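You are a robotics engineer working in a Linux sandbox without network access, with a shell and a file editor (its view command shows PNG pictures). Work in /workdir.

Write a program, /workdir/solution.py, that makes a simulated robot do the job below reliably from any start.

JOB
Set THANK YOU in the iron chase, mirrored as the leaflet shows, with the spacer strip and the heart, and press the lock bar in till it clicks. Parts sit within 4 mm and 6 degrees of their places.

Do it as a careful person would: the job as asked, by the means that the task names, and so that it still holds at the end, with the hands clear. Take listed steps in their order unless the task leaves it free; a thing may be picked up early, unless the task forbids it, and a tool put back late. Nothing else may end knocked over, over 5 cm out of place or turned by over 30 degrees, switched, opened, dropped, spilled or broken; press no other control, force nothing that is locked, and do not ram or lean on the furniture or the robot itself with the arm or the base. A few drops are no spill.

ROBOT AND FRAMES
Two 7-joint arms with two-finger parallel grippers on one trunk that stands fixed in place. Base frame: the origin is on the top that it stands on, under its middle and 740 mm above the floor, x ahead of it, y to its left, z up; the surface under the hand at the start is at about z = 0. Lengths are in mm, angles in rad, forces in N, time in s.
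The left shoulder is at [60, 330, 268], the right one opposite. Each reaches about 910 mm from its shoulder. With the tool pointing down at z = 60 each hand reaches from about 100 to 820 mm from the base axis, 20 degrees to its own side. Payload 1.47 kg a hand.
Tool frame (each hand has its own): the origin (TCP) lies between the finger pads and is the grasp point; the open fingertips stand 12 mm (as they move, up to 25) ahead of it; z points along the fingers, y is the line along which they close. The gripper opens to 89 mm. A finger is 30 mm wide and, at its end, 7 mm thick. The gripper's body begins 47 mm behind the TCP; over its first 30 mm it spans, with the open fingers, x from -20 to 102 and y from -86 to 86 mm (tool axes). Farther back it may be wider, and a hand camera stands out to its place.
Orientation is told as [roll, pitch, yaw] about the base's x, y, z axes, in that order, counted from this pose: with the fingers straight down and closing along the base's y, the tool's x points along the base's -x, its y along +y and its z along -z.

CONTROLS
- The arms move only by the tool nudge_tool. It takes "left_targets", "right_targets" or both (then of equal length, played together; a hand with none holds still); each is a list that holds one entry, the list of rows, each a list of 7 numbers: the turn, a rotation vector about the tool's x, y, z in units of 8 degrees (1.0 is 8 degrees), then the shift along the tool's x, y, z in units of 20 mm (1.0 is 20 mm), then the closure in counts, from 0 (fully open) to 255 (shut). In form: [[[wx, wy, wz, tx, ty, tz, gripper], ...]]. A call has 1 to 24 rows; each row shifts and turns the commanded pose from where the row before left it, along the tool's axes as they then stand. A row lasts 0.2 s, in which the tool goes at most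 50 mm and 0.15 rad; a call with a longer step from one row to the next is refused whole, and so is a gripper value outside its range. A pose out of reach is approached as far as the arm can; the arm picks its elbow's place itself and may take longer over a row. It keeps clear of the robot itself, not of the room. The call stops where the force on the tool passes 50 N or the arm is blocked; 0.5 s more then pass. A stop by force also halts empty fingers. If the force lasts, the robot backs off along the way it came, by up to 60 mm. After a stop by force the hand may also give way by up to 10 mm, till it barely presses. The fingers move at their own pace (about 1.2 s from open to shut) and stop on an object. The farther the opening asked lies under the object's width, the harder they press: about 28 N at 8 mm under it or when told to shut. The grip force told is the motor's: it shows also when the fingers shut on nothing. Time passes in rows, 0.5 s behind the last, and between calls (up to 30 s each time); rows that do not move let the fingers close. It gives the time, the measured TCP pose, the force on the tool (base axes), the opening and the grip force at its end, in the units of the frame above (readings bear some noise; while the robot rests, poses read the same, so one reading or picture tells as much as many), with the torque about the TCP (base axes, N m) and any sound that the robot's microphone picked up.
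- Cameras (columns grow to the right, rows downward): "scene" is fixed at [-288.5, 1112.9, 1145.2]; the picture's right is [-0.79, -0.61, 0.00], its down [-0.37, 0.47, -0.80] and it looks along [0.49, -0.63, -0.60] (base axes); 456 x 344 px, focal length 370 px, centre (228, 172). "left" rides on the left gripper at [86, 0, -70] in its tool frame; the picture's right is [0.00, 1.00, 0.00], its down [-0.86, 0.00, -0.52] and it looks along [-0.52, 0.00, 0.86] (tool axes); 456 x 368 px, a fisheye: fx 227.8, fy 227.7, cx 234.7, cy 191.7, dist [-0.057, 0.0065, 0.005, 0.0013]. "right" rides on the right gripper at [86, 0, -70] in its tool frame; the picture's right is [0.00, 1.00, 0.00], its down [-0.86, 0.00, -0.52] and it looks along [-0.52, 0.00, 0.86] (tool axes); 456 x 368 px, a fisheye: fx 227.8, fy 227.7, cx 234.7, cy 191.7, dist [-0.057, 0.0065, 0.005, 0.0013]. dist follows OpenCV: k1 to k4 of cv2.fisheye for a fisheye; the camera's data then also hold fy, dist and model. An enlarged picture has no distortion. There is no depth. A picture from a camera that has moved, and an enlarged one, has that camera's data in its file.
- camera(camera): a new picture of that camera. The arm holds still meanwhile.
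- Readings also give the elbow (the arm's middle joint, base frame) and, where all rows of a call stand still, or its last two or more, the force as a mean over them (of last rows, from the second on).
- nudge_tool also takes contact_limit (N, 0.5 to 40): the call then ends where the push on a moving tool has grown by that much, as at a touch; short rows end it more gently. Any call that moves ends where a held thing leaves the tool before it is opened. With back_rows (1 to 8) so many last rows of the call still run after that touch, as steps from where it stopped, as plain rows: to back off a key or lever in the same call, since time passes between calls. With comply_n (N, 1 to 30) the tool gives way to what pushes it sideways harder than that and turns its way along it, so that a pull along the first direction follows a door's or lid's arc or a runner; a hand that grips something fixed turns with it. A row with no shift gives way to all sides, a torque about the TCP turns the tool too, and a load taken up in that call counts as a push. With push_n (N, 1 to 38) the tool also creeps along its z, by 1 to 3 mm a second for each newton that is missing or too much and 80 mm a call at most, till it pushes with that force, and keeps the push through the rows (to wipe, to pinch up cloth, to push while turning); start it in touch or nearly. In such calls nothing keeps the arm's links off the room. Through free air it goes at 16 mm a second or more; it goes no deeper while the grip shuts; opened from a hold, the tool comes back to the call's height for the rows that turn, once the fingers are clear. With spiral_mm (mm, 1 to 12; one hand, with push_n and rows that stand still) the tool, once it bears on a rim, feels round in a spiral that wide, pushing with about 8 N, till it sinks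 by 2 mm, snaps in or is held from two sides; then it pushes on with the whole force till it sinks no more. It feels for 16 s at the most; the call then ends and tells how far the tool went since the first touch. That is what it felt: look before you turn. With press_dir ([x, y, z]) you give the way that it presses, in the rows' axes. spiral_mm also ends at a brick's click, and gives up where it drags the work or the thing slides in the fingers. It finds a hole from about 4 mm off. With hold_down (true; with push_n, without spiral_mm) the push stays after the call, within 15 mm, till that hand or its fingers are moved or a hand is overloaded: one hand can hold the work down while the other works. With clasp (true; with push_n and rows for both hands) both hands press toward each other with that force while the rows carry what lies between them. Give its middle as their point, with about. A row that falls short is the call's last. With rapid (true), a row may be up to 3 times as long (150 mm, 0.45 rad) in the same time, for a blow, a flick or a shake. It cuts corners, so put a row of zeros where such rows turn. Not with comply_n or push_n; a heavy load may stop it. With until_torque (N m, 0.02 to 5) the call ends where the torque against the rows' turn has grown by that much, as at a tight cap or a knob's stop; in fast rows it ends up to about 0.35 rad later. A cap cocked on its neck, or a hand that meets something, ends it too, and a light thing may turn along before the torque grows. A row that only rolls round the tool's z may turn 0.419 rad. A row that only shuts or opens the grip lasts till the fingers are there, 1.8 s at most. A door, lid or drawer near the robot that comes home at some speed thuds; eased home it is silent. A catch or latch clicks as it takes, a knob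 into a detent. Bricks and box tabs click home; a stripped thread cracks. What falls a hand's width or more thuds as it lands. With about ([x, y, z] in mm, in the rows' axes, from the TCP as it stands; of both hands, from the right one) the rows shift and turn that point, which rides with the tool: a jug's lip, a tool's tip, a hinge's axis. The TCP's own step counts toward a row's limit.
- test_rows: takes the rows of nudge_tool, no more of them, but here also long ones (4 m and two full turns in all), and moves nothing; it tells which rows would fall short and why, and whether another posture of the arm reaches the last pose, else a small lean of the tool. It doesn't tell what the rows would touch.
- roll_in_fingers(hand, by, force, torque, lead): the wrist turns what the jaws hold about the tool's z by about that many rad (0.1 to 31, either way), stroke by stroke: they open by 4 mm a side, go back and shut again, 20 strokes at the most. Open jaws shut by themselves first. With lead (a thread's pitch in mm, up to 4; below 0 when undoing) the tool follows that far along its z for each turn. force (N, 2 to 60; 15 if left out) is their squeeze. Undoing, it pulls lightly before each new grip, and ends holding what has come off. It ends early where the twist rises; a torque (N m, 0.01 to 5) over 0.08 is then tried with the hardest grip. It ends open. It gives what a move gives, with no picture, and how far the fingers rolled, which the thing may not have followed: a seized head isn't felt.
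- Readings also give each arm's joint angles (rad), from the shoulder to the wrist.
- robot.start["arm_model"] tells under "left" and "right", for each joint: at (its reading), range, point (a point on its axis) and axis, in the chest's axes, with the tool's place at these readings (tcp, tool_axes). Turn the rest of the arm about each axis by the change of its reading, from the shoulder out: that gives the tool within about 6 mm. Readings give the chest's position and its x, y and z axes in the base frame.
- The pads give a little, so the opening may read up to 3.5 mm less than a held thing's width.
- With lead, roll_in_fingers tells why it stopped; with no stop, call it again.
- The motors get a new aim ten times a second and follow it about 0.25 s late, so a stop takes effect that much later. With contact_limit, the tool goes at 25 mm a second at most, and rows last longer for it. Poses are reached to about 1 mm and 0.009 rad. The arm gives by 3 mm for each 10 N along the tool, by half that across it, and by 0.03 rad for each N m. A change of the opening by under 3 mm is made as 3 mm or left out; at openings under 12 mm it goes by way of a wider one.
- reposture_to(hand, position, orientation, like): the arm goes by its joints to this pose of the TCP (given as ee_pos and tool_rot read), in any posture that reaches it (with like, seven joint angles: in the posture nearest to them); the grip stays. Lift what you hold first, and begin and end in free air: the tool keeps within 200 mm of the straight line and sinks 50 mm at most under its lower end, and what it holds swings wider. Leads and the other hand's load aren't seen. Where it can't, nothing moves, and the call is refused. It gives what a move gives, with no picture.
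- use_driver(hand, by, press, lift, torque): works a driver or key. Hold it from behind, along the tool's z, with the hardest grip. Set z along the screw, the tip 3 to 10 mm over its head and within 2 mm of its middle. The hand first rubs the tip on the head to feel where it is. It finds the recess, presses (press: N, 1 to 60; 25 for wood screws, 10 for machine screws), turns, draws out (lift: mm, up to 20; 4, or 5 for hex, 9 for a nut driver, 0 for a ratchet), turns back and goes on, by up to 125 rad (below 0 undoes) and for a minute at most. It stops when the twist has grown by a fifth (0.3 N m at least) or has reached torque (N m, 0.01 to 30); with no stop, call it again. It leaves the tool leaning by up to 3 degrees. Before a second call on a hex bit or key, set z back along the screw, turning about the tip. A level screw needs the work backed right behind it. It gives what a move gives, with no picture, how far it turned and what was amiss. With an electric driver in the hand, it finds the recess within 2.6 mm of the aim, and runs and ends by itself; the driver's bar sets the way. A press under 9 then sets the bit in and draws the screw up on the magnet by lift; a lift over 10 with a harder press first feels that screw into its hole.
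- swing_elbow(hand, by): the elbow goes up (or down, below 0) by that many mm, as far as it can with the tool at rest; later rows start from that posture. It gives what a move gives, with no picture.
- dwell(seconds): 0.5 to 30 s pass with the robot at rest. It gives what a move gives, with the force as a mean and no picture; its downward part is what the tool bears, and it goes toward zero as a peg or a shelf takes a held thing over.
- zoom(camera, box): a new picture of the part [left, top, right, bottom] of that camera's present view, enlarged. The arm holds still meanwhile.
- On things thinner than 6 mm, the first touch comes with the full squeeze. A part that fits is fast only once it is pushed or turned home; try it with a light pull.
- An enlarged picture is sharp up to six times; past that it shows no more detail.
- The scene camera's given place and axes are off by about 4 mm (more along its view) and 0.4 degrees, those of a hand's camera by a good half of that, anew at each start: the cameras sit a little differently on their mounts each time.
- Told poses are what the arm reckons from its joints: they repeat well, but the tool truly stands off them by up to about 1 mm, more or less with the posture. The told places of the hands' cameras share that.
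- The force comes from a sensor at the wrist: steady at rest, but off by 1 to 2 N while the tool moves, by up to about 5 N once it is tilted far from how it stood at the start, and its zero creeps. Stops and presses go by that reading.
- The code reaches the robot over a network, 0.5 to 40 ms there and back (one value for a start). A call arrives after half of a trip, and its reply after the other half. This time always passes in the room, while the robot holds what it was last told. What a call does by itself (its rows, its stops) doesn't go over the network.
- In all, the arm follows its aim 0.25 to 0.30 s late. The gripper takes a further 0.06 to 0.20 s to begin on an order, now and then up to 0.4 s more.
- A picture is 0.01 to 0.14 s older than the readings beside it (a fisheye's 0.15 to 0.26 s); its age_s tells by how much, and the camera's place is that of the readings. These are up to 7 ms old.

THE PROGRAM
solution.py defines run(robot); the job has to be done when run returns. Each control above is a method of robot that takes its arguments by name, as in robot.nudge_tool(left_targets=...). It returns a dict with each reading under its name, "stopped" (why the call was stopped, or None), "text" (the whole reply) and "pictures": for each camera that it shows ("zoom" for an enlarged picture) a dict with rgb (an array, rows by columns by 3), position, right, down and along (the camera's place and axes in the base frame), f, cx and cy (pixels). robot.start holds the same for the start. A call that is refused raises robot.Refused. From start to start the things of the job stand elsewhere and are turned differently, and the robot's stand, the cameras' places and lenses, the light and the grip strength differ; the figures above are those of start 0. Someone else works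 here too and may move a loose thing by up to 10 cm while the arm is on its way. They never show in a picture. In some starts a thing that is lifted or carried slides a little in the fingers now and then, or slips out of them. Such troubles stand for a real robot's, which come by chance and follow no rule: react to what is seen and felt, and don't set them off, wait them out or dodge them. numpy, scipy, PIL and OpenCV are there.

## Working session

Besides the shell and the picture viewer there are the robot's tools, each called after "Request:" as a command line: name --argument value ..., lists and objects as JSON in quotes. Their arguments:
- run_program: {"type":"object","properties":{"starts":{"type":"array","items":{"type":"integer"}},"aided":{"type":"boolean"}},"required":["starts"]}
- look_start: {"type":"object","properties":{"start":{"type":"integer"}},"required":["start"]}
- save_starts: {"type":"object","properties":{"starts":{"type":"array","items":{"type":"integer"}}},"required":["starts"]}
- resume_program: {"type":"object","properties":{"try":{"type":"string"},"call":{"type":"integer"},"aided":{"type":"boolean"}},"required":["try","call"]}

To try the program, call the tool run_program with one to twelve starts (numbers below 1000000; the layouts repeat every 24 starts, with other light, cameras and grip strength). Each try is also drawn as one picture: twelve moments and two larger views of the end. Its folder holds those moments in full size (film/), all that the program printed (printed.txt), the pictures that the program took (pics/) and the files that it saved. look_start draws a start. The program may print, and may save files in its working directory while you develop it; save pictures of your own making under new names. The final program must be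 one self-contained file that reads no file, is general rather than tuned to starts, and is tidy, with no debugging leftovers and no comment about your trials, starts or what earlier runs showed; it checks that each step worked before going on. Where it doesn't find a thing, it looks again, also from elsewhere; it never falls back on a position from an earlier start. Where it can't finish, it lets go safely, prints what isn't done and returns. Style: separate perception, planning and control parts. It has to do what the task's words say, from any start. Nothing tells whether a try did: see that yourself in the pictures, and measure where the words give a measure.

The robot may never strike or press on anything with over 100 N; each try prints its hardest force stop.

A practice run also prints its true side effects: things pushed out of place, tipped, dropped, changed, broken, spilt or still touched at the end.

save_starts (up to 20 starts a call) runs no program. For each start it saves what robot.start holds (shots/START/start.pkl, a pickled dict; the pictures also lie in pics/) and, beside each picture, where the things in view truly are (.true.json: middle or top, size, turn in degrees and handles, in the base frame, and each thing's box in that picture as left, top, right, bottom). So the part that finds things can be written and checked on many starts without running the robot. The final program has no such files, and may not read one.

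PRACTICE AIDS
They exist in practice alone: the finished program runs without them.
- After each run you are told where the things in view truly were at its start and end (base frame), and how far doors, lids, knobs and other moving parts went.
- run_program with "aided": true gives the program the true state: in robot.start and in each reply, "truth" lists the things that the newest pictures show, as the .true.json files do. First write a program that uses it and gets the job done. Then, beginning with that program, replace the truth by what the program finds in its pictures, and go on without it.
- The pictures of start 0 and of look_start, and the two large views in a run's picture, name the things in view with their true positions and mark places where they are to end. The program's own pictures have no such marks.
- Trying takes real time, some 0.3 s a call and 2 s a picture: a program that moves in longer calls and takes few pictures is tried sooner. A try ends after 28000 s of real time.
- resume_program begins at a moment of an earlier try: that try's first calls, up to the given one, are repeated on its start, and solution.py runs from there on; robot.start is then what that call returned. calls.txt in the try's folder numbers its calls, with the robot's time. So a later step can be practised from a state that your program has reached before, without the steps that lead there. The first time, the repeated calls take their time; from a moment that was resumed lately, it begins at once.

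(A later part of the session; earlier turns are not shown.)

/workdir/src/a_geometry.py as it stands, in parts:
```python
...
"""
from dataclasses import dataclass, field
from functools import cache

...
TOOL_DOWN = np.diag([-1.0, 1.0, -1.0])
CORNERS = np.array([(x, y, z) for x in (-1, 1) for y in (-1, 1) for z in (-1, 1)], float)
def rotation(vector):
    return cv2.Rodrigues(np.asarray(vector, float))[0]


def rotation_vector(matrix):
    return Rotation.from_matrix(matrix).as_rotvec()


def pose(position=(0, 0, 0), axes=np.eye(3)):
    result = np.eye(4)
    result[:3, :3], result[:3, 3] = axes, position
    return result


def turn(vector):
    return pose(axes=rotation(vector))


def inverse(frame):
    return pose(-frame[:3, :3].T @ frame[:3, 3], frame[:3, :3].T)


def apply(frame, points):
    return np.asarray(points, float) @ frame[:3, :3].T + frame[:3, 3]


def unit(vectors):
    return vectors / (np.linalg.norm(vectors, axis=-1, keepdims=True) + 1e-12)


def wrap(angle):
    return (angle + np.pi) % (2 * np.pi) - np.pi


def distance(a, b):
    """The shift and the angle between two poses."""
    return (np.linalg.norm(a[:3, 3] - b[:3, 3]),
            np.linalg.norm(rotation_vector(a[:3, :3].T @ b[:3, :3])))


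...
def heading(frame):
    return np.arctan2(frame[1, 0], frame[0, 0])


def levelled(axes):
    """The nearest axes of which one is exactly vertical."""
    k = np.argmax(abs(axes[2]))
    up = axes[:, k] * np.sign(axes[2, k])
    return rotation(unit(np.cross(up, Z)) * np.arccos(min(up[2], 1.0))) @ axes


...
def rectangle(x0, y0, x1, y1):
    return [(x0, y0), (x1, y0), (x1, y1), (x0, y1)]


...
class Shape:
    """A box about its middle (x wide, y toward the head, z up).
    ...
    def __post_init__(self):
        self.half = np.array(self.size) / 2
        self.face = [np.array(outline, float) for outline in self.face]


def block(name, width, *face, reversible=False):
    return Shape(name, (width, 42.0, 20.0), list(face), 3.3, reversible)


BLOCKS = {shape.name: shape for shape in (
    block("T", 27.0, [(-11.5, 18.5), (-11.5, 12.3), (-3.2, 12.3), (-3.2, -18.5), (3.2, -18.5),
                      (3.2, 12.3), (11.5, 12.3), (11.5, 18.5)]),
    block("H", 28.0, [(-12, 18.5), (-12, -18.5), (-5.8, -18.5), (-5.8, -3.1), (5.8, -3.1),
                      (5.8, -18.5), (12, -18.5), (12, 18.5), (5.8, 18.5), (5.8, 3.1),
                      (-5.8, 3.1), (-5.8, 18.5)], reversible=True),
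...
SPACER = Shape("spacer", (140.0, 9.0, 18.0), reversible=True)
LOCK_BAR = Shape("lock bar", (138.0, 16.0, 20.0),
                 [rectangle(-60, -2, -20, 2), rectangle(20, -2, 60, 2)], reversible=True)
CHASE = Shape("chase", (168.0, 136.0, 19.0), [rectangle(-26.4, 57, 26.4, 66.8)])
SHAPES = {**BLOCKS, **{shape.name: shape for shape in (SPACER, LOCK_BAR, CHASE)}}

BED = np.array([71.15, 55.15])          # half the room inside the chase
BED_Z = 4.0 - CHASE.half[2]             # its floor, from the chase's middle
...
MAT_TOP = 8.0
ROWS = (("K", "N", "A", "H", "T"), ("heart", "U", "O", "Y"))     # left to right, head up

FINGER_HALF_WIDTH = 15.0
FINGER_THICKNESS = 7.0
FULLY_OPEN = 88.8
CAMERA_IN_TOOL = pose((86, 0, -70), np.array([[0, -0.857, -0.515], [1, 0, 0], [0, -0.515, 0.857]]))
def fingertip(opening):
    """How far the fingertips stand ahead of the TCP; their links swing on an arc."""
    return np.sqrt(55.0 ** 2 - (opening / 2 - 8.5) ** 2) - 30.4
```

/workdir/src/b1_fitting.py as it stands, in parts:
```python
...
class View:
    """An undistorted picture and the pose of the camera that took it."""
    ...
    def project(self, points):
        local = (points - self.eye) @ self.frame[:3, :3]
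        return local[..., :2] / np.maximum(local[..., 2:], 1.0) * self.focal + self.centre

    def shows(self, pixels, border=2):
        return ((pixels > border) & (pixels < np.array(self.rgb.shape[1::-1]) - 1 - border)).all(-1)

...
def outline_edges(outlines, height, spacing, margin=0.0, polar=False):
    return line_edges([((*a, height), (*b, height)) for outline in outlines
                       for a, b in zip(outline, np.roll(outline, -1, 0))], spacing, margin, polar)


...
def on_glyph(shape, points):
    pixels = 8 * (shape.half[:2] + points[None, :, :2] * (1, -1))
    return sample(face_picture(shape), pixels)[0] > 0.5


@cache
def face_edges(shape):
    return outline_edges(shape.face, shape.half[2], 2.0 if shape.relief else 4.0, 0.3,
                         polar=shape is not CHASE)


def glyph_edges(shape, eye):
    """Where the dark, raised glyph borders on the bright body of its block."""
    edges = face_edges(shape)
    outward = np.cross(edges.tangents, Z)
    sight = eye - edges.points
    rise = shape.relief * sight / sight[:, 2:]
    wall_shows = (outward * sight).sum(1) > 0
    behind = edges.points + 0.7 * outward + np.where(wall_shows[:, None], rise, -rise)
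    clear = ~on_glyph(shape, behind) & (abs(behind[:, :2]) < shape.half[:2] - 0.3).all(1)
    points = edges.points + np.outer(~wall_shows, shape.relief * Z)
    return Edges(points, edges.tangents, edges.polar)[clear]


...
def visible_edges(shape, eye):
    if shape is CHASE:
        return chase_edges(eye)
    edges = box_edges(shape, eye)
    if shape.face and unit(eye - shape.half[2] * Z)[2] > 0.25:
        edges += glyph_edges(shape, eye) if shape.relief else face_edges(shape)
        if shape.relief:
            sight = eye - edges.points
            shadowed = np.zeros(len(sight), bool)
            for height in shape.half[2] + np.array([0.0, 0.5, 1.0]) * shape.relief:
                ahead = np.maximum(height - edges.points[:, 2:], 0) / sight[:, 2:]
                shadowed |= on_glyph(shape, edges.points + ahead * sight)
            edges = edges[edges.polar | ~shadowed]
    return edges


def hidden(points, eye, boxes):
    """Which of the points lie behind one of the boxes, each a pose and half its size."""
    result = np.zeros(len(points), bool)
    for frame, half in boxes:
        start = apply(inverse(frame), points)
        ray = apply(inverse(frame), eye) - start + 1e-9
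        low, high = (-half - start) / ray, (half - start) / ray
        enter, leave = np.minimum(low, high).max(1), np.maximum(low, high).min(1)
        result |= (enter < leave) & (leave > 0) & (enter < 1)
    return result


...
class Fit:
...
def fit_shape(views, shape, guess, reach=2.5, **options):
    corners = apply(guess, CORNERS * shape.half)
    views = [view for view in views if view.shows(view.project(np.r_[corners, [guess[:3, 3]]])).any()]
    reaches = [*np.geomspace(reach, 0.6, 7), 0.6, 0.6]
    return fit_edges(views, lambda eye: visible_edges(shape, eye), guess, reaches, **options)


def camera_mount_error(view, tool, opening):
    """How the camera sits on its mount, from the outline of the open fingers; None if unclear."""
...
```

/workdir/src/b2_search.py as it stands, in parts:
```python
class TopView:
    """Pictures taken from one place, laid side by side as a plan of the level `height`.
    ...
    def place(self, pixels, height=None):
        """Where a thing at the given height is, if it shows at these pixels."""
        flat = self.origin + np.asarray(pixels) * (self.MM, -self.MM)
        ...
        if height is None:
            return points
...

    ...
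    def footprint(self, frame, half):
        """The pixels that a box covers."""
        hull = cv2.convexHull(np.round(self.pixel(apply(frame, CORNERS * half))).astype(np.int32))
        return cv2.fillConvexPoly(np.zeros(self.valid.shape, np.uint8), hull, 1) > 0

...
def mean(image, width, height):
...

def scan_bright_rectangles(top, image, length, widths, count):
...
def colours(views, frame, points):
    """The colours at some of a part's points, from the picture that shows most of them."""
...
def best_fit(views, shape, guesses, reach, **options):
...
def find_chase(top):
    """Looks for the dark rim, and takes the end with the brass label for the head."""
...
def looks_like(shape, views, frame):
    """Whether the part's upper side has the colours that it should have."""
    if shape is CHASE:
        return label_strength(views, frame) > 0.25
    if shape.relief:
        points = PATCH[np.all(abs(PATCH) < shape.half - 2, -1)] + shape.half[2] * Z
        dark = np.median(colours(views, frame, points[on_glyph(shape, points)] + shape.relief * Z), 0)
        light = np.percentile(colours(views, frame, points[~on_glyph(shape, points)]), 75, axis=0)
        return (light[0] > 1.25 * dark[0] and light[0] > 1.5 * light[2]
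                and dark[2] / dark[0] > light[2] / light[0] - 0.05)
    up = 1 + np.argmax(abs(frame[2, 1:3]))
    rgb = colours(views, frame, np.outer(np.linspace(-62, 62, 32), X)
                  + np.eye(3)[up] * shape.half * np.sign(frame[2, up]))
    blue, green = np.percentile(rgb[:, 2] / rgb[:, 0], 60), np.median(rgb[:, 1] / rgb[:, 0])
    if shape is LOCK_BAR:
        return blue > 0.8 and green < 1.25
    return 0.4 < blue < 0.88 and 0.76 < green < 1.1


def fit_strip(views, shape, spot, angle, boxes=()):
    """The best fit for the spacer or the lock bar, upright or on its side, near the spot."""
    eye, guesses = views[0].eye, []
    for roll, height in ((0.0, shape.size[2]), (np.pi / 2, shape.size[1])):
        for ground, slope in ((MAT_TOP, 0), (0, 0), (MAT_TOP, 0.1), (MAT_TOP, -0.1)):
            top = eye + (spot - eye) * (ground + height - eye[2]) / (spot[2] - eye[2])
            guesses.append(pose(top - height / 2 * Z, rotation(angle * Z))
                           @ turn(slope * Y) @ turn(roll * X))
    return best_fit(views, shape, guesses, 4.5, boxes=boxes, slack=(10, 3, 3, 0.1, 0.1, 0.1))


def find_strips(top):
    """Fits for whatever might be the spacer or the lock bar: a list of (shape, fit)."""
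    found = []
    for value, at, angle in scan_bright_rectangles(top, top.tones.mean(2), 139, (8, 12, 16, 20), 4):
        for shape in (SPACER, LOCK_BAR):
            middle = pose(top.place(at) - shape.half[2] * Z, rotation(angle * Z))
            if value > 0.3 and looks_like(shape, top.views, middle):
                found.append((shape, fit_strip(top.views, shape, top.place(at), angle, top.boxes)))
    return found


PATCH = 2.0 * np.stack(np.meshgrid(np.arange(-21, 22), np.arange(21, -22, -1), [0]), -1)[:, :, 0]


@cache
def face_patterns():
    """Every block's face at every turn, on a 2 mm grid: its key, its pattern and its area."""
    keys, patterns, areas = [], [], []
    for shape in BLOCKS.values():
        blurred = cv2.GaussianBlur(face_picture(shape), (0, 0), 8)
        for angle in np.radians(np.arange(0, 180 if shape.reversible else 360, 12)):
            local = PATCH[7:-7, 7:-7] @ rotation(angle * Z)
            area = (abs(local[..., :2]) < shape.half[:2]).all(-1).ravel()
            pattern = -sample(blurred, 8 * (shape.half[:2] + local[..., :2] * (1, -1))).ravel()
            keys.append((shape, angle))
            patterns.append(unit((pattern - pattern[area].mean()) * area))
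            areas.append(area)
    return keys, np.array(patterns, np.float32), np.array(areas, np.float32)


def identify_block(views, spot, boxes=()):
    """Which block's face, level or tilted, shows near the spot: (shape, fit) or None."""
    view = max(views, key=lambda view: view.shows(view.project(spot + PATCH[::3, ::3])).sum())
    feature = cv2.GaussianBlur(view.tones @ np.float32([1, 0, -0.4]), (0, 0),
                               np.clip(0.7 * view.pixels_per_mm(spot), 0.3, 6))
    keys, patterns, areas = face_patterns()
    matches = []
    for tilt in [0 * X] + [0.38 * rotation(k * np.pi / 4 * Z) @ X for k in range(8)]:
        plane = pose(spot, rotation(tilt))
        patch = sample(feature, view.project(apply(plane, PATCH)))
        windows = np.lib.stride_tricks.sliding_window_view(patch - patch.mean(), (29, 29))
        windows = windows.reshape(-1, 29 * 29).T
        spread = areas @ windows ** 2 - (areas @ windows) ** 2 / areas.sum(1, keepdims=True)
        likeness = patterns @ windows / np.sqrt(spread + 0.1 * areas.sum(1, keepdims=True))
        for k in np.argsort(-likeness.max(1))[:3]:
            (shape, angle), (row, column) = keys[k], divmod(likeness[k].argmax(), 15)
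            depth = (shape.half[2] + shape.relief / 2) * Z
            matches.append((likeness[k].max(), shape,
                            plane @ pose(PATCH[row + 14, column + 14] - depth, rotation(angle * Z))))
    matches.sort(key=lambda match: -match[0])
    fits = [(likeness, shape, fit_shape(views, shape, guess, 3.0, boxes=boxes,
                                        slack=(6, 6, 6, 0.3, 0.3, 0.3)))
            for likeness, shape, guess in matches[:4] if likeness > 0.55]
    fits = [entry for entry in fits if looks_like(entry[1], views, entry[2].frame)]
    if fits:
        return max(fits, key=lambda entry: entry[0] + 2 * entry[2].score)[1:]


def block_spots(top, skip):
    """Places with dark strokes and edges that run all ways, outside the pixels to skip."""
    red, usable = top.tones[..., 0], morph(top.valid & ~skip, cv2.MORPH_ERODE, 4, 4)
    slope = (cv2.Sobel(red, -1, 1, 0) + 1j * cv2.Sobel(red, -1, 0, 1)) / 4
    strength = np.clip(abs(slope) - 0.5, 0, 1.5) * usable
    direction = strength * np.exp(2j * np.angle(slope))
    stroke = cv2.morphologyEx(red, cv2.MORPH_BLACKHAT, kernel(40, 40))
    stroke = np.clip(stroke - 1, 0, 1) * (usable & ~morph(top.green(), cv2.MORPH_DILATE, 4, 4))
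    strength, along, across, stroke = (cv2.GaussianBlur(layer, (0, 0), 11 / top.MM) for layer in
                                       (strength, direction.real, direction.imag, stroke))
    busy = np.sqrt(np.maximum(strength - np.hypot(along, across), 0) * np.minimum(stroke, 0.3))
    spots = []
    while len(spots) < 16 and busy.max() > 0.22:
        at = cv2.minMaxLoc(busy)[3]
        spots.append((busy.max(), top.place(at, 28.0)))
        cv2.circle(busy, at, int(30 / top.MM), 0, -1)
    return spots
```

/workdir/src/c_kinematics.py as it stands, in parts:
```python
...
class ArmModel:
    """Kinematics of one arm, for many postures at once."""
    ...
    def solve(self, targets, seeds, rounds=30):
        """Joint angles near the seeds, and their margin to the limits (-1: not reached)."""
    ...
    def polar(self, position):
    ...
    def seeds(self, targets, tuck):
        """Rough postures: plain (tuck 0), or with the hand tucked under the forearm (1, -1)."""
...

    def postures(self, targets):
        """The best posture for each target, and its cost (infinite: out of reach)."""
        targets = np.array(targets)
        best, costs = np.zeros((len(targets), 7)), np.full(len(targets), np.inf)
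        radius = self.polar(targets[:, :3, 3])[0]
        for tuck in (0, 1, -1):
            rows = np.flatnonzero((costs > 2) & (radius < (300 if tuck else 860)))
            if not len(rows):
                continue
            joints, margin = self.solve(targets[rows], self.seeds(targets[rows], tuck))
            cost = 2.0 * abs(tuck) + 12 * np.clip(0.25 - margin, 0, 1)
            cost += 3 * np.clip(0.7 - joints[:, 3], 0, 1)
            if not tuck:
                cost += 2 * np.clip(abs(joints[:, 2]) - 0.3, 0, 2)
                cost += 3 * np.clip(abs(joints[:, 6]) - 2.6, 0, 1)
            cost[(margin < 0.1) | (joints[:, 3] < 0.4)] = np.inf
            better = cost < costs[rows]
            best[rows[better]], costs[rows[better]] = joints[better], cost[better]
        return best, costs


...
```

View /workdir/m1.png

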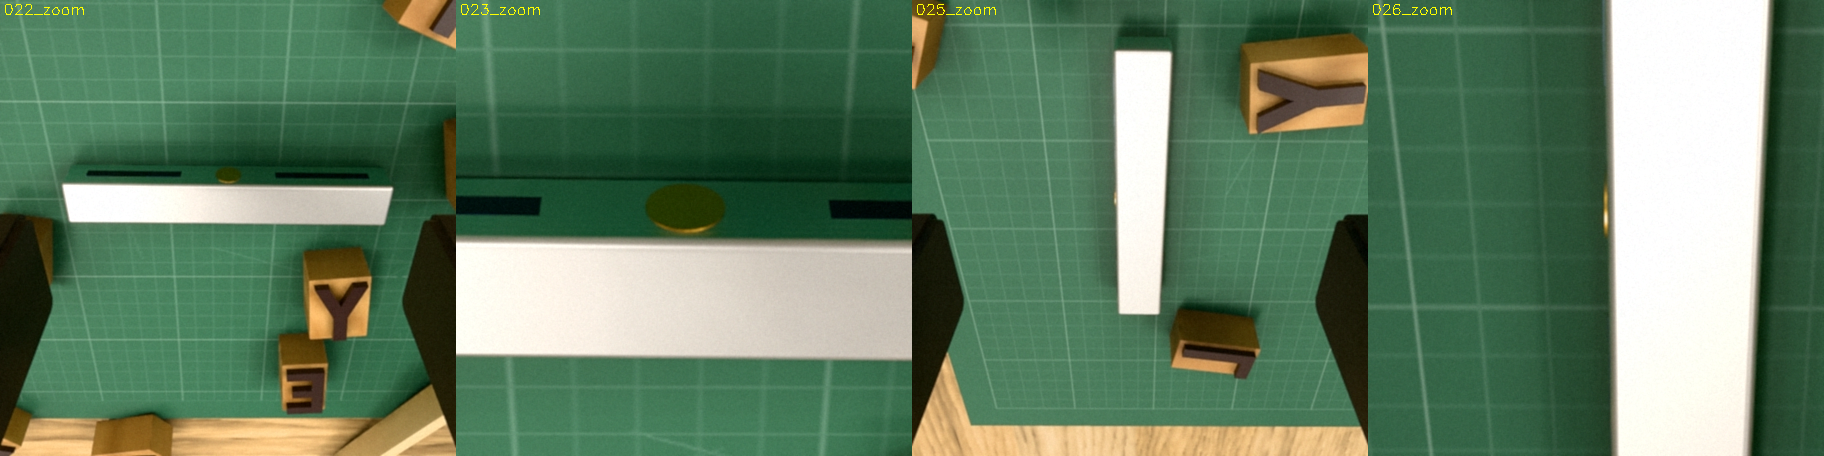

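```bash
cd /workdir; python3 - <<'E'
p='src/a_geometry.py';s=open(p).read()
s=s.replace('''LOCK_BAR = Shape("lock bar", (138.0, 16.0, 20.0),
                 [rectangle(-60, -2, -20, 2), rectangle(20, -2, 60, 2)], reversible=True)''','''LOCK_BAR = Shape("lock bar", (138.0, 16.0, 20.0), reversible=True)''')
s=s.replace('''SHAPES = {**BLOCKS, **{shape.name: shape for shape in (SPACER, LOCK_BAR, CHASE)}}
''','''STRIPS = (SPACER, LOCK_BAR)
''')
s=s.replace('''ROWS = (("K", "N", "A", "H", "T"), ("heart", "U", "O", "Y"))     # left to right, head up
''','''# The leaflet's steps: lines from the head to the foot, each from right to left (mirrored).
LINES = ([BLOCKS[name] for name in "THANK"], [SPACER],
         [BLOCKS[name] for name in ("Y", "O", "U", "heart")], [LOCK_BAR])
STEPS = [shape for line in LINES for shape in line]
''')
s=s.replace('''def levelled(axes):
    """The nearest axes of which one is exactly vertical."""
    k = np.argmax(abs(axes[2]))
    up = axes[:, k] * np.sign(axes[2, k])
    return rotation(unit(np.cross(up, Z)) * np.arccos(min(up[2], 1.0))) @ axes
''','''def upper_axis(frame):
    """Which of a frame's own six directions points up most."""
    k = np.argmax(abs(frame[2, :3]))
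    return np.eye(3)[k] * np.sign(frame[2, k])


def raised(frame, height):
    return pose(max(height - frame[2, 3], 0) * Z) @ frame


def box(low, high):
    """A box is a pose and half its size."""
    return pose((np.array(low) + high) / 2), abs(np.array(high) - low) / 2


def placed(frame, boxes):
    return [(frame @ middle, half) for middle, half in boxes]
''')
s=s.replace('''        self.face = [np.array(outline, float) for outline in self.face]
''','''        self.face = [np.array(outline, float) for outline in self.face]
        self.boxes = [box(-self.half, self.half)]
        if self.relief:
            x, y, z = self.half - (2, 2.5, 0)
            self.boxes.append(box((-x, -y, z), (x, y, z + self.relief)))

    def corners(self, frame, margin=0.0):
        return apply(frame, CORNERS * (self.half + margin))
''')
s+='''

def finger_boxes(opening, margin=0.0):
    inner, tip, x = opening / 2, fingertip(opening), FINGER_HALF_WIDTH
    boxes = []
    for sign in (1, -1):
        boxes += [box((-x, sign * inner, tip - 17), (x, sign * (inner + FINGER_THICKNESS), tip)),
                  box((-x, sign * inner, tip - 42), (x, sign * (inner + 14), tip - 17)),
                  box((-19, sign * inner, -47), (19, sign * (inner + 36), tip - 38))]
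    return [(middle, half + margin) for middle, half in boxes]


def hand_boxes(opening):
    """The fingers, and with 3 mm to spare the gripper's body, the camera and the wrist."""
    return finger_boxes(opening) + [box((-23, -89, -80), (23, 89, -44)),
                                    box((0, -45, -110), (105, 45, -44)),
                                    box((-50, -58, -260), (50, 58, -77))]


def slot_of(shape):
    """A part's place in the chase, with all parts pushed to the head and to the right."""
    top = BED[1]
    for line in LINES:
        if shape in line:
            before = sum(other.size[0] for other in line[:line.index(shape)])
            x = BED[0] - before - shape.half[0] if shape.relief else 0.0
            return pose((x, top - shape.half[1], BED_Z + shape.half[2]))
        top -= line[0].size[1]


def chase_boxes():
    x, y, z = CHASE.half
    return [box((-x, -y, -z), (x, y, BED_Z))] + [
        wall for sign in (1, -1) for wall in (box((sign * BED[0], -y, -z), (sign * x, y, z)),
                                              box((-x, sign * BED[1], -z), (x, sign * y, z)))]


def nearest_twin(shape, frame, reference):
    """Of the poses in which a part's outline looks the same, the one nearest the reference."""
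    axes = np.eye(3) if shape in STRIPS else [Z] if shape.reversible else []
    return min([frame] + [frame @ turn(np.pi * axis) for axis in axes],
               key=lambda twin: distance(twin, reference)[1])
'''
open(p,'w').write(s)

p='src/b1_fitting.py';s=open(p).read()
a=s.index("@cache\ndef face_edges");b=s.index("def glyph_edges")
s=s[:a]+'''@cache
def face_edges(shape):
    return outline_edges(shape.face, shape.half[2], 2.0, 0.3, polar=shape is not CHASE)


'''+s[b:]
a=s.index("    if shape.face and unit(eye");b=s.index("def hidden")
s=s[:a]+'''    if shape.relief and unit(eye - shape.half[2] * Z)[2] > 0.25:
        sight = eye - edges.points
        for height in shape.half[2] + np.array([0.0, 0.5, 1.0]) * shape.relief:
            ahead = np.maximum(height - edges.points[:, 2:], 0) / sight[:, 2:]
            clear = ~on_glyph(shape, edges.points + ahead * sight)
            edges, sight = edges[clear], sight[clear]
        edges += glyph_edges(shape, eye)
    return edges


'''+s[b:]
s=s.replace('''    corners = apply(guess, CORNERS * shape.half)
    views = [view for view in views if view.shows(view.project(np.r_[corners, [guess[:3, 3]]])).any()]
''','''    marks = np.r_[shape.corners(guess), [guess[:3, 3]]]
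    views = [view for view in views if view.shows(view.project(marks)).any()]
''')
open(p,'w').write(s)

p='src/b2_search.py';s=open(p).read()
a=s.index("    up = 1 + np.argmax(abs(frame[2, 1:3]))\n");b=s.index("def fit_strip")
s=s[:a]+'''    up = 1 + np.argmax(abs(frame[2, 1:3]))
    line = np.outer(np.linspace(-62, 62, 32), X) + np.eye(3)[up] * shape.half * np.sign(frame[2, up])
    beside = np.eye(3)[3 - up] * (shape.half + 3.5)
    (red, green, blue), left, right = (np.percentile(colours(views, frame, line + k * beside), 60, 0)
                                       for k in (0, 1, -1))
    return (blue > 1.15 * max(left[2], right[2]) and green < 1.25 * red
            and (blue > 0.79 * red) == (shape is LOCK_BAR))


def shows_slots(views, frame):
    """Whether the lock bar's side that is toward the frame's z has the face's two dark slots."""
    across = np.arange(-6.5, 7.0, 1.0)
    for sign in (1, -1):
        profile = np.array([np.median(colours(views, frame, [
            (sign * x, y, LOCK_BAR.half[2]) for x in range(25, 56, 3)])[:, 1]) for y in across])
        k = 3 + profile[3:-3].argmin()
        if profile[k] > 0.62 * min(profile[:k].max(), profile[k + 1:].max()):
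            return False
    return True


'''+s[b:]
a=s.index("def find_strips");b=s.index("PATCH = ")
s=s[:a]+'''def find_strips(top):
    """Fits for whatever might be the spacer or the lock bar: a list of (shape, fit)."""
    found = []
    for value, at, angle in scan_bright_rectangles(top, top.tones[..., 2], 139, (8, 12, 16, 20), 4):
        for shape in STRIPS:
            flat = pose(top.place(at) - shape.half[1] * Z, rotation(angle * Z)) @ turn(np.pi / 2 * X)
            if value > 0.3 and looks_like(shape, top.views, flat):
                fit = fit_strip(top.views, shape, top.place(at), angle, top.boxes)
                if fit.count > 40 and looks_like(shape, top.views, fit.frame):
                    found.append((shape, fit))
    return found


'''+s[b:]
s=s.replace("np.arange(-21, 22), np.arange(21, -22, -1)","np.arange(-24, 25), np.arange(24, -25, -1)").replace("PATCH[7:-7, 7:-7]","PATCH[10:-10, 10:-10]").replace("argmax(), 15)","argmax(), 21)")
s=s.replace('''        spots.append((busy.max(), top.place(at, 28.0)))''','''        spots.append(top.place(at, 28.0))''').replace("busy.max() > 0.22","busy.max() > 0.24")
s=s.replace("apply(frame, CORNERS * half))).astype(np.int32))","apply(frame, CORNERS * half))).astype(np.int32))")
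s+='''

class Camera:
    """The camera on one hand.  It takes pictures where the hand stands and never moves it."""

    def __init__(self, robot, hand):
        self.robot, self.hand = robot, hand
        self.lens = robot.start["pictures"][hand.side]
        self.mount_error = None

    def zoom(self, points):
        """An enlarged picture that shows the points, as far as they are in sight."""
        lens, error = self.lens, np.eye(4) if self.mount_error is None else self.mount_error
        local = apply(inverse(self.hand.pose @ CAMERA_IN_TOOL @ error), points)
        angle = np.arctan2(np.hypot(local[:, 0], local[:, 1]), local[:, 2]).clip(0, 1.4)
        radius = angle * np.polyval([*lens["dist"][::-1], 1], angle ** 2)
        pixels = lens["f"] * radius[:, None] * unit(local[:, :2]) + (lens["cx"], lens["cy"])
        size = np.array(lens["rgb"].shape[1::-1])
        low = np.clip(pixels.min(0), 0, size - 30)
        high = np.clip(pixels.max(0), low + 30, size)
        reply = self.robot.zoom(camera=self.hand.side, box=[*low.tolist(), *high.tolist()])
        return View(reply["pictures"]["zoom"], error)

    def own_boxes(self):
        """The parts of the hand that may hide things."""
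        return placed(self.hand.pose, finger_boxes(self.hand.opening, 1.2)
                      + [box((-25, -90, -90), (25, 90, -40))])

    def calibrate(self):
        """Finds how the camera sits on its mount, unless that is known; the fingers are open."""
        if self.mount_error is None:
            view = self.zoom(apply(self.hand.pose, CORNERS * (20, 60, 15) + 4 * Z))
            self.mount_error = camera_mount_error(view, self.hand.pose, self.hand.opening)

    def top_view(self, low, high, tiles=2):
        xs, ys = (np.linspace(low[k], high[k], tiles + 1) for k in (0, 1))
        views = [self.zoom([(x, y, 20) for x in np.linspace(x0 - 10, x1 + 10, 3)
                            for y in np.linspace(y0 - 10, y1 + 10, 3)])
                 for x0, x1 in zip(xs, xs[1:]) for y0, y1 in zip(ys, ys[1:])]
        return TopView(views, low, high, boxes=self.own_boxes())

    def close_views(self, shape, frame, margin):
        """One picture of a block, or one of each half of a long part."""
        corners = CORNERS * (shape.half + margin)
        if shape.relief:
            return [self.zoom(apply(frame, corners))]
        return [self.zoom(apply(frame, corners * (0.55, 1, 1) + 0.45 * end * corners[-1] * X))
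                for end in (1, -1)]

    def find_parts(self, top, known, thorough):
        """Sightings (shape, fit) in a top view, outside the `known` boxes."""
        skip = np.zeros_like(top.valid)
        for frame, half in known:
            skip |= top.footprint(frame, half)
        found, chase = find_strips(top), find_chase(top)
        if chase.score > 0.55 and looks_like(CHASE, top.views, chase.frame):
            found.append((CHASE, chase))
            for frame, half in placed(chase.frame, chase_boxes()[1:]):
                skip |= top.footprint(frame, half + 2)
        for spot in block_spots(top, skip):
            match = identify_block(top.views, spot, top.boxes)
            if thorough and (not match or match[1].score < 0.8):
                match = identify_block([self.zoom(spot + 45 * CORNERS * (1, 1, 0.3))], spot, top.boxes)
            found += [match] if match else []
        return [(shape, fit) for shape, fit in found if fit.score > 0.55]

    def measure(self, shape, guess, boxes):
        """The pose of a lying part near the guess, or None if it isn't there."""
        views, boxes = self.close_views(shape, guess, 18), boxes + self.own_boxes()
        fits = [fit_shape(views, shape, guess, reach, boxes=boxes) for reach in (2.0, 5.0)]
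        if max(fit.score for fit in fits) < 0.85:
            spot = guess[:3, 3] + 10 * Z
            if shape in STRIPS:
                fits.append(fit_strip(views, shape, spot, heading(guess), boxes))
            else:
                match = identify_block(views, spot, boxes)
                fits += [match[1]] if match and match[0] is shape else []
        fit = max(fits, key=lambda fit: fit.score)
        fit = fit_shape(views, shape, nearest_twin(shape, fit.frame, guess), 1.2, boxes=boxes)
        if fit.score > 0.62 and looks_like(shape, views, fit.frame):
            return fit.frame, views

    def measure_held(self, shape, grasp):
        """The tool's pose in the frame of the part that it holds, or None if that is unclear."""
        guess, boxes = self.hand.pose @ inverse(grasp), self.own_boxes()
        views = self.close_views(shape, guess, 7)
        across = abs(grasp[:3, 1])
        slack = np.r_[4 - 3.7 * across, 0.008 + 0.15 * across]
        fit = fit_shape(views, shape, guess, boxes=boxes, slack=slack)
        if fit.score < 0.8:
            slides = [guess @ pose(grasp[:3, :3] @ (x, 0, z), rotation(angle * across))
                      for x in (-10, -5, 0, 5, 10) for z in (0, 4) for angle in (-0.2, 0, 0.2)]
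            fit = best_fit(views, shape, [fit.frame] + slides, 3.0, boxes=boxes, slack=slack)
        if fit.score > 0.55:
            return inverse(fit.frame) @ self.hand.pose

    def measure_chase(self, guess, contents, boxes):
        """The chase's pose near the guess, and the pictures; the pose is None if it isn't there."""
        views = self.close_views(CHASE, guess, (10, 10, 0))
        fit = Fit(guess, 0.0)
        for reach in (5.0, 1.5):
            hiding = boxes + self.own_boxes() + [(frame, half + 1.2) for frame, half in
                                                 placed(fit.frame, contents)]
            fit = best_fit(views, CHASE, [fit.frame, guess], reach, boxes=hiding,
                           slack=(5, 5, 3, 0.04, 0.04, 0.1))
        return (fit.frame if fit.score > 0.55 else None), views
'''
open(p,'w').write(s)

p='src/c_kinematics.py';s=open(p).read()
a=s.index("    def postures")
s=s[:a]+'''    def postures(self, *stages):
        """The best posture for each target of the first stage, from which the tool can go on
        to its targets of the later stages, and what that costs (infinite: out of reach)."""
        stages = np.array(stages)
        count = stages.shape[1]
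        best, costs = np.zeros((count, 7)), np.full(count, np.inf)
        radius = self.polar(stages[..., :3, 3])[0]
        for tuck in (0, 1, -1):
            rows = np.flatnonzero((costs > 2) & (radius.max(0) < (330 if tuck else 860)))
            if not len(rows):
                continue
            first, cost = None, np.zeros(len(rows))
            joints = self.seeds(stages[0, rows], tuck)
            for targets in stages[:, rows]:
                joints, margin = self.solve(targets, joints, 30 if first is None else 14)
                first = joints if first is None else first
                cost = np.maximum(cost, strain(joints, margin, tuck))
            better = cost < costs[rows]
            best[rows[better]], costs[rows[better]] = first[better], cost[better]
        return best, costs


def strain(joints, margin, tuck):
    cost = 2.0 * abs(tuck) + 12 * np.clip(0.25 - margin, 0, 1) + 3 * np.clip(0.7 - joints[:, 3], 0, 1)
    if not tuck:
        cost += 2 * np.clip(abs(joints[:, 2]) - 0.3, 0, 2) + 3 * np.clip(abs(joints[:, 6]) - 2.6, 0, 1)
    return np.where((margin < 0.1) | (joints[:, 3] < 0.4), np.inf, cost)


def tuck_of(joints):
    return int(np.sign(joints[4])) if abs(joints[4]) > 1.9 and joints[5] < 0 else 0
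'''
open(p,'w').write(s)
E
cat > src/d_planning.py <<'E'


def gaps(frames, boxes, obstacles):
    """For each frame, how far the boxes that ride on it stay from the obstacles, at least."""
    moving = np.array(frames)[:, None] @ np.array([middle for middle, _ in boxes])
    fixed = np.array([middle for middle, _ in obstacles])
    a, b = (np.array([half for _, half in group]) for group in (boxes, obstacles))
    offset = fixed[:, :3, 3] - moving[:, :, None, :3, 3]
    result = np.linalg.norm(offset, axis=3) - np.linalg.norm(a, axis=1)[:, None]
    result -= np.linalg.norm(b, axis=1)
    i, j, k = np.nonzero(result < 30)
    first, second = moving[i, j, :3, :3].transpose(0, 2, 1), fixed[k, :3, :3].transpose(0, 2, 1)
    axes = unit(np.concatenate([first, second, np.cross(
        first[:, :, None], second[:, None]).reshape(-1, 9, 3) + 1e-6], 1)).transpose(0, 2, 1)
    result[i, j, k] = (abs(offset[i, j, k, None] @ axes) - a[j, None] @ abs(first @ axes)
                       - b[k, None] @ abs(second @ axes)).max((1, 2), initial=-np.inf)
    return result.min((1, 2))


class World:
    """Where things were seen last."""

    def __init__(self, pillars):
        self.pillars = pillars      # the robot's own columns
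        self.mat = None
        self.leaflet = None
        self.chase = None
        self.loose = {}             # poses in the base frame
        self.seated = {}            # poses in the chase's frame
        self.bar_face_known = False

    def contents(self, without=None):
        return [part for shape, frame in self.seated.items() if shape is not without
                for part in placed(frame, shape.boxes)]

    def things(self, without=None):
        boxes = [part for shape, frame in self.loose.items() if shape is not without
                 for part in placed(frame, shape.boxes)]
        if self.chase is not None:
            boxes += placed(self.chase, chase_boxes() + self.contents(without))
        return boxes

    def leaflet_boxes(self):
        """The room behind the leaflet's front, which leans back by about 35 degrees."""
        if not self.leaflet:
            return []
        x, low, high = self.leaflet
        return placed(pose((x - 6, 0, 0), rotation(0.6 * Y)),
                      [box((0, low - 25, -20), (150, high + 25, 340))])

    def pillar_boxes(self, point):
        return [part for at in self.pillars for part in placed(
            pose((*at, 0), rotation(np.arctan2(*(point[:2] - at)[::-1]) * Z)),
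            [box((-64, -45, 0), (64, 45, 14)), box((-50, -42, 0), (50, 42, 330))])]

    def obstacles(self, near, without=None):
        return ([box((-900, -1200, -50), (1200, 1200, 0))] + ([self.mat] if self.mat else [])
                + self.leaflet_boxes() + self.pillar_boxes(near) + self.things(without))

    def take_in(self, sightings):
        """Keeps the best sighting of each part that lies where a part can lie."""
        taken = {}
        for shape, fit in sorted(sightings, key=lambda sighting: -sighting[1].score):
            others = [part for other, frame in taken.items() if other is not CHASE
                      for part in placed(frame, other.boxes)]
            if (shape not in taken and shape not in self.seated and -12 < fit.frame[2, 3] < 70
                    and all(gaps([fit.frame], shape.boxes, [other])[0] > -7
                            for other in others + self.leaflet_boxes())):
                taken[shape] = fit.frame
        self.chase = taken.pop(CHASE, self.chase)
        self.bar_face_known &= LOCK_BAR not in taken
        self.loose.update(taken)
        return taken


@dataclass
class Transfer:
    """One hand takes a part and brings it to a goal: a pose on the mat, or None for its slot."""
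    side: str
    frame: np.ndarray       # the part's pose
    grasp: np.ndarray       # the tool's pose in the part's frame
    opening: float          # of the fingers on their way down
    cost: float
    goal: np.ndarray = None


STANDOFF = 55.0             # how far over a grasp the hand stands to look
HOVER = 36.0                # how far over its slot a part is held to look
GRIP_DEPTH = {SPACER: 11.0, LOCK_BAR: 7.0}
PAD = np.array([(x, 0, -z) for x in np.arange(-13, 14, 2.0) for z in np.arange(1.5, 26, 2.0)])
MEETING = np.array([390.0, 0.0, 220.0])     # where the hands pass a strip
PASSING_OFFSET = 32.0


def grip_width(shape, grasp):
    return 2 * shape.half @ abs(grasp[:3, 1])


def standoff(frame, grasp):
    return frame @ pose(STANDOFF * upper_axis(frame)) @ grasp


def grasps(shape, up, across, depths, leans, offsets):
    """Grasps from the side `up` that close along `across`: a list of (grasp, cost).

    A depth is that of the fingers' lowest corner; an offset runs along the tool's x.
    """
    tip = fingertip(2 * shape.half @ abs(across))
    found = []
    for sign, depth, lean, offset in product((1, -1), depths, leans, offsets):
        upright = np.c_[np.cross(up, sign * across), sign * across, -up]
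        axes, slant = upright @ rotation(lean * Y), abs(np.sin(lean))
        end = up * (shape.half @ abs(up) - depth + 6 * slant) + offset * upright[:, 0]
        touching = apply(pose(end, axes), PAD)
        touching = touching[(abs(touching) < shape.half - 0.5).all(1)]
        if len(touching) > 14:
            cost = 25 / len(touching) + 0.05 * abs(touching.mean(0) @ upright[:, 0]) + 3 * slant
            found.append((pose(end - tip * axes[:, 2], axes), cost))
    return found


def entry_offset(shape):
    """Where a part goes down, counted from its slot, so as to meet nothing on the way."""
    if shape in STRIPS:
        return np.array([0, -13.0 if shape is SPACER else -0.6, 0])
    room = slot_of(shape)[0, 3] - shape.half[0] + BED[0]
    return np.array([-min(2.0, room / 2), -2.0, 0])


class Planner:
    """Chooses hands, grasps, places and ways.  It moves nothing."""

    def __init__(self, world, models):
        self.world, self.models = world, models

    def release_heights(self, shape, tools):
        """How high over its slot a part has to be let go, held so, for the fingers to be clear."""
        obstacles = chase_boxes() + self.world.contents(shape)
        fingers = finger_boxes(shape.size[1] + 3)[:2] + finger_boxes(shape.size[1] + 3)[3:5]
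        heights = np.full(len(tools), np.inf)
        for height in np.arange(14.0, -0.1, -0.5):
            entry = pose(entry_offset(shape) + height * Z) @ slot_of(shape)
            heights[gaps(entry @ np.array(tools), fingers, obstacles) > 0.9] = height
        return heights

    def seating_grasps(self, shape):
        """For each hand, the grasps with which it can put the part in its slot, cheapest first."""
        offsets = (-24, -12, 0, 12, 24) if shape in STRIPS else (-12, -8, -4, -2, 0, 2, 4, 8, 12)
        options = grasps(shape, Z, Y, [GRIP_DEPTH.get(shape, 8.0)], (0, 0.3, -0.3, 0.55, -0.55),
                         offsets)
        tools, costs = np.array([tool for tool, _ in options]), np.array([c for _, c in options])
        heights = self.release_heights(shape, tools)
        costs += 0.4 * (heights - heights.min()) if heights.min() < np.inf else np.inf
        slot = self.world.chase @ pose(entry_offset(shape)) @ slot_of(shape)
        low = np.array([slot @ pose(min(h, 14) * Z) @ tool for h, tool in zip(heights, tools)])
        obstacles = self.world.obstacles(slot[:3, 3], shape)
        costs[gaps(low, hand_boxes(shape.size[1] + 3), obstacles) < 0.3] = np.inf
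        return {side: sorted(((tool, cost) for tool, cost in zip(
            tools, costs + model.postures(slot @ pose(HOVER * Z) @ tools, low)[1]) if cost < np.inf),
            key=lambda option: option[1]) for side, model in self.models.items()}

    def holding_costs(self, side, shape, frames, tools):
        """What it costs to take (or leave) a part at each pose with each grasp, and how wide the
        fingers may stand there."""
        low = np.array(frames) @ np.array(tools)
        costs = self.models[side].postures([standoff(*pair) for pair in zip(frames, tools)], low)[1]
        openings = np.zeros(len(low))
        obstacles = self.world.obstacles(low[:, :3, 3].mean(0), shape)
        widths = np.round([grip_width(shape, tool) for tool in tools], 1)
        for width, spare in product(set(widths), (14.0, 7.0)):
            rows = np.flatnonzero((widths == width) & (costs < np.inf) & (openings == 0))
            if len(rows):
                boxes = hand_boxes(width + spare) + finger_boxes(width)
                openings[rows[gaps(low[rows], boxes, obstacles) > 1.2]] = width + spare
        return np.where(openings > 0, costs + (openings < widths + 10), np.inf), openings

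    def pickups(self, side, shape, frame, options):
        """The transfers that begin with one of these grasps, as far as they are possible."""
        if not options:
            return []
        costs, openings = self.holding_costs(side, shape, [frame] * len(options),
                                             [tool for tool, _ in options])
        return [Transfer(side, frame, tool, opening, cost + more)
                for (tool, cost), more, opening in zip(options, costs, openings) if more < np.inf]

    def free_places(self, shape, count=2):
        """Upright poses on the mat, in reach of both hands and well away from other things."""
        middle, half = self.world.mat
        places = []
        for angle in np.arange(8) * np.pi / 4:
            frames = np.array(sorted((pose((x, y, MAT_TOP + shape.half[2]), rotation(angle * Z))
                                      for x in range(250, 480, 25) for y in range(-300, 301, 25)),
                                     key=lambda frame: np.hypot(2 * (frame[0, 3] - 370), frame[1, 3])))
            corners = (inverse(middle) @ frames @ np.c_[CORNERS * shape.half, np.ones(8)].T)[:, :2]
            frames = frames[(abs(corners).max(2) < half[:2] - 12).all(1)]
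            others = self.world.things(shape) + self.world.leaflet_boxes()
            places += list(frames[gaps(frames, shape.boxes, others) > 28][:3 * count:3])
        return places

    def putdowns(self, shape, pickups, goals):
        """Each pickup with each goal (pose, cost) at which that hand can leave the part."""
        transfers = []
        for side in self.models:
            pairs = list(product(sorted((one for one in pickups if one.side == side),
                                        key=lambda one: one.cost)[:12], goals))
            if pairs:
                costs, _ = self.holding_costs(side, shape, [goal for _, (goal, _) in pairs],
                                              [one.grasp for one, _ in pairs])
                transfers += [replace(one, goal=goal, cost=one.cost + cost + more)
                              for (one, (goal, cost)), more in zip(pairs, costs) if more < np.inf]
        return transfers

    def staging_goals(self, shape, seating):
        """Free places from which the part can go to its slot, each with what that will cost."""
        places = self.free_places(shape)
        costs = np.full(len(places), np.inf)
        for side, options in seating.items():
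            for tool, cost in options[:6] if places else []:
                costs = np.minimum(costs, cost + self.holding_costs(side, shape, places,
                                                                    [tool] * len(places))[0])
        return [(place, 4 + cost) for place, cost in zip(places, costs) if cost < np.inf]

    def transfers(self, shape):
        """The ways to bring a loose part nearer to its slot, the best first."""
        frame = self.world.loose[shape]
        up = upper_axis(frame)
        if shape in STRIPS and up[2] < 1:
            found = self.handovers(shape, frame)
        else:
            seating = self.seating_grasps(shape)
            twins = [frame] + [frame @ turn(np.pi * Z)] * shape.reversible
            found = [one for side in self.models for twin in twins
                     for one in self.pickups(side, shape, twin, seating[side])]
            if min((one.cost for one in found), default=np.inf) > 6:
                options = [option for across in ([Y] if shape in STRIPS else [X, Y]) for option in
                           grasps(shape, Z, across, (12.0, 7.0, 4.5), (0, 0.35, -0.35, 0.7),
                                  (-40, -20, 0, 20, 40) if shape in STRIPS else (-14, -7, 0, 7, 14))]
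                pickups = [one for side in self.models
                           for one in self.pickups(side, shape, frame, options)]
                found += self.putdowns(shape, pickups, self.staging_goals(shape, seating))
        return sorted(found, key=lambda one: one.cost)

    def handovers(self, shape, frame):
        """Pickups, off the middle, of a strip that the other hand is to take and stand upright."""
        up = upper_axis(frame)
        depth = min(2 * shape.half @ abs(up) - 2.5, 12.0)
        options = grasps(shape, up, np.cross(up, X), [depth], [0], [PASSING_OFFSET])
        return [one for side in self.models for one in self.pickups(side, shape, frame, options)]

    def meeting(self, shape, side, grasp):
        """Where a hand offers the strip that it holds, and the other hand's grasp on it."""
        face = Z if abs(grasp[2, 1]) > 0.7 else grasp[:3, 1].round()
        sign = np.sign(self.models[side].base[1])
        along, down = sign * np.sign(face @ grasp[:3, 1]) * X, unit(np.array([0, -sign, -1.0]))
        offer = pose(MEETING + PASSING_OFFSET * along + 8 * -down,
                     np.c_[along, np.cross(down, along), down])
        options = grasps(shape, face, np.cross(face, X), [12.0], [0], [PASSING_OFFSET])
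        return offer, min((tool for tool, _ in options), key=lambda tool: tool[:3, 0] @ grasp[:3, 0])

    def viewpoints(self, target, eyes, sides):
        """Tool poses that put a camera at one of the eyes with the target in plain sight:
        a list of (side, pose), the best first."""
        tools = [pose(eye, tool[:3, :3]) @ pose(-CAMERA_IN_TOOL[:3, 3]) for eye in eyes
                 for tool in (tool_pose((0, 0, 0), yaw, pitch) for pitch in (0, 0.25)
                              for yaw in np.arange(8) * np.pi / 4)]
        sight = unit(np.array([apply(inverse(tool), target) for tool in tools])
                     - CAMERA_IN_TOOL[:3, 3])
        costs = 4 * np.linalg.norm(sight - (-0.3, 0, 0.95), axis=1)
        costs[(costs > 2.4) | (gaps(tools, hand_boxes(FULLY_OPEN),
                                    self.world.obstacles(target)) < 15)] = np.inf
        found = [(cost + 0.3 * rank, side, tool) for rank, side in enumerate(sides)
                 for cost, tool in zip(costs + self.models[side].postures(tools)[1], tools)]
        return [(side, tool) for cost, side, tool in sorted(found, key=lambda one: one[0])
                if cost < np.inf]

    def route(self, side, start, start_joints, end, end_joints, boxes, carried):
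        """Waypoints round the arm's column, as low as is clear for the boxes on the tool."""
        model = self.models[side]
        (r0, a0), (r1, a1) = model.polar(start[:3, 3]), model.polar(end[:3, 3])
        yaws = [np.arctan2(-frame[0, 1], frame[1, 1]) for frame in (start, end)]
        spin = a1 - a0 - model.sense * (end_joints[6] - start_joints[6])
        spin += wrap(yaws[1] - yaws[0] - spin)
        tilts = [rotation_vector(rotation(-yaw * Z) @ frame[:3, :3] @ TOOL_DOWN)
                 for yaw, frame in zip(yaws, (start, end))]
        farthest = max(start[0, 3], end[0, 3], 380)
        count = int(max(np.linalg.norm(end[:3, 3] - start[:3, 3]) / 30, abs(spin) / 0.12)) + 2
        way = []
        for t in np.linspace(0, 1, count):
            x, y = model.base + (r0 + t * (r1 - r0)) * rotation((a0 + t * (a1 - a0)) * Z)[:2, 0]
            way.append(pose((min(x, farthest), y, start[2, 3] + t * (end[2, 3] - start[2, 3])),
                            rotation((yaws[0] + t * spin) * Z)
                            @ rotation(tilts[0] + t * (tilts[1] - tilts[0])) @ TOOL_DOWN))
        obstacles = [box((-900, -1200, -50), (1200, 1200, 36))] + self.world.leaflet_boxes()
        obstacles += self.world.things(carried)
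        for height in (0, 80, 95, 110, 130, 160, 200, 260, 330):
            lifted = [raised(frame, height) for frame in way]
            if gaps(lifted, boxes, obstacles).min() > 8:
                break
        return lifted + [end]
E
sed -i 's/^from dataclasses import dataclass, field/from dataclasses import dataclass, field, replace/; s/^from functools import cache/from functools import cache\nfrom itertools import product/' src/a_geometry.py
cat > src/e_control.py <<'E'


# =============================================================================
# Control
# =============================================================================

class Trouble(Exception):
    """A step did not work out; the caller may look again and repeat it."""


class Hand:
    """One arm with its gripper."""

    def __init__(self, robot, side):
        self.robot, self.side = robot, side
        self.model = ArmModel(robot.start["arm_model"][side],
                              np.array(robot.start["chest position"]))
        self.read(robot.start)
        self.aim = self.pose.copy()     # the commanded pose, from which rows count
        self.closure = 0.0
        self.part = self.grasp = None   # what it holds, and the tool's pose in that part's frame

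    def read(self, reply):
        side = self.side
        self.reply = reply
        self.pose = pose(reply[side + "_ee_pos"],
                         Rotation.from_euler("xyz", reply[side + "_tool_rot"]).as_matrix()
                         @ TOOL_DOWN)
        self.joints = np.array(reply[side + "_joint angles"])
        self.force = np.array(reply[side + "_wrist_force"])
        self.opening = reply[side + "_width"]

    def boxes(self):
        load = placed(inverse(self.grasp), self.part.boxes) if self.part else []
        return hand_boxes(min(self.opening, FULLY_OPEN)) + load

    def holds(self):
        return self.part is not None and -5 < self.opening - grip_width(self.part, self.grasp) < 2

    def rows(self, waypoints, step):
        rows, last = [], self.aim
        for waypoint in waypoints:
            shift = waypoint[:3, 3] - last[:3, 3]
            spin = rotation_vector(last[:3, :3].T @ waypoint[:3, :3])
            count = int(max(np.linalg.norm(shift) / step, np.linalg.norm(spin) / 0.14)) + 1
            for k in range(count):
                axes = last[:3, :3] @ rotation(spin * k / count)
                row = [*spin / count / np.radians(8), *axes.T @ shift / count / 20, self.closure]
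                rows.append([float(value) for value in row])
            last = waypoint
        return rows

    def nudge(self, rows, **options):
        self.read(self.robot.nudge_tool(**{self.side + "_targets": [rows]}, **options))
        return not self.reply["stopped"] and "out of reach" not in self.reply["text"]

    def follow(self, waypoints, step=45.0, **options):
        """Moves through the waypoints in straight lines; tells whether it got to the last."""
        rows = self.rows(waypoints, step)
        done = all(self.nudge(rows[i:i + 24], **options) for i in range(0, len(rows), 24))
        shift, angle = distance(self.pose, waypoints[-1])
        self.aim = (waypoints[-1] if done and shift < 1.2 and angle < 0.01 else self.pose).copy()
        return done and shift < 6 and angle < 0.05

    def feel(self, waypoints, limit=4.0, step=3.0):
        """Like follow, but slowly and only as far as nothing is in the way."""
        return self.follow(waypoints, step, contact_limit=limit)

    def shift(self, vector, step=20.0):
        return self.follow([pose(vector) @ self.aim], step)

    def reposture(self, target, joints):
        orientation = Rotation.from_matrix(target[:3, :3] @ TOOL_DOWN).as_euler("xyz")
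        try:
            self.read(self.robot.reposture_to(hand=self.side, position=target[:3, 3].tolist(),
                                              orientation=orientation.tolist(),
                                              like=[float(angle) for angle in joints]))
        except self.robot.Refused:
            return False
        arrived = distance(self.pose, target)[0] < 4
        self.aim = (target if arrived else self.pose).copy()
        return arrived

    def set_opening(self, opening):
        closure = float(np.clip((FULLY_OPEN - opening) / 0.35, 0, 255))
        if closure != self.closure:
            self.closure = closure
            self.nudge([[0, 0, 0, 0, 0, 0, closure]])

    def grip(self, part, grasp):
        self.part, self.grasp = part, grasp
        self.set_opening(0)
        return self.holds()

    def release(self, spare):
        """Opens the fingers by `spare` beyond the part's width; gives the part's pose."""
        frame = self.pose @ inverse(self.grasp)
        self.set_opening(grip_width(self.part, self.grasp) + spare)
        self.part = self.grasp = None
        return frame
E
```

```text
(no output)
```

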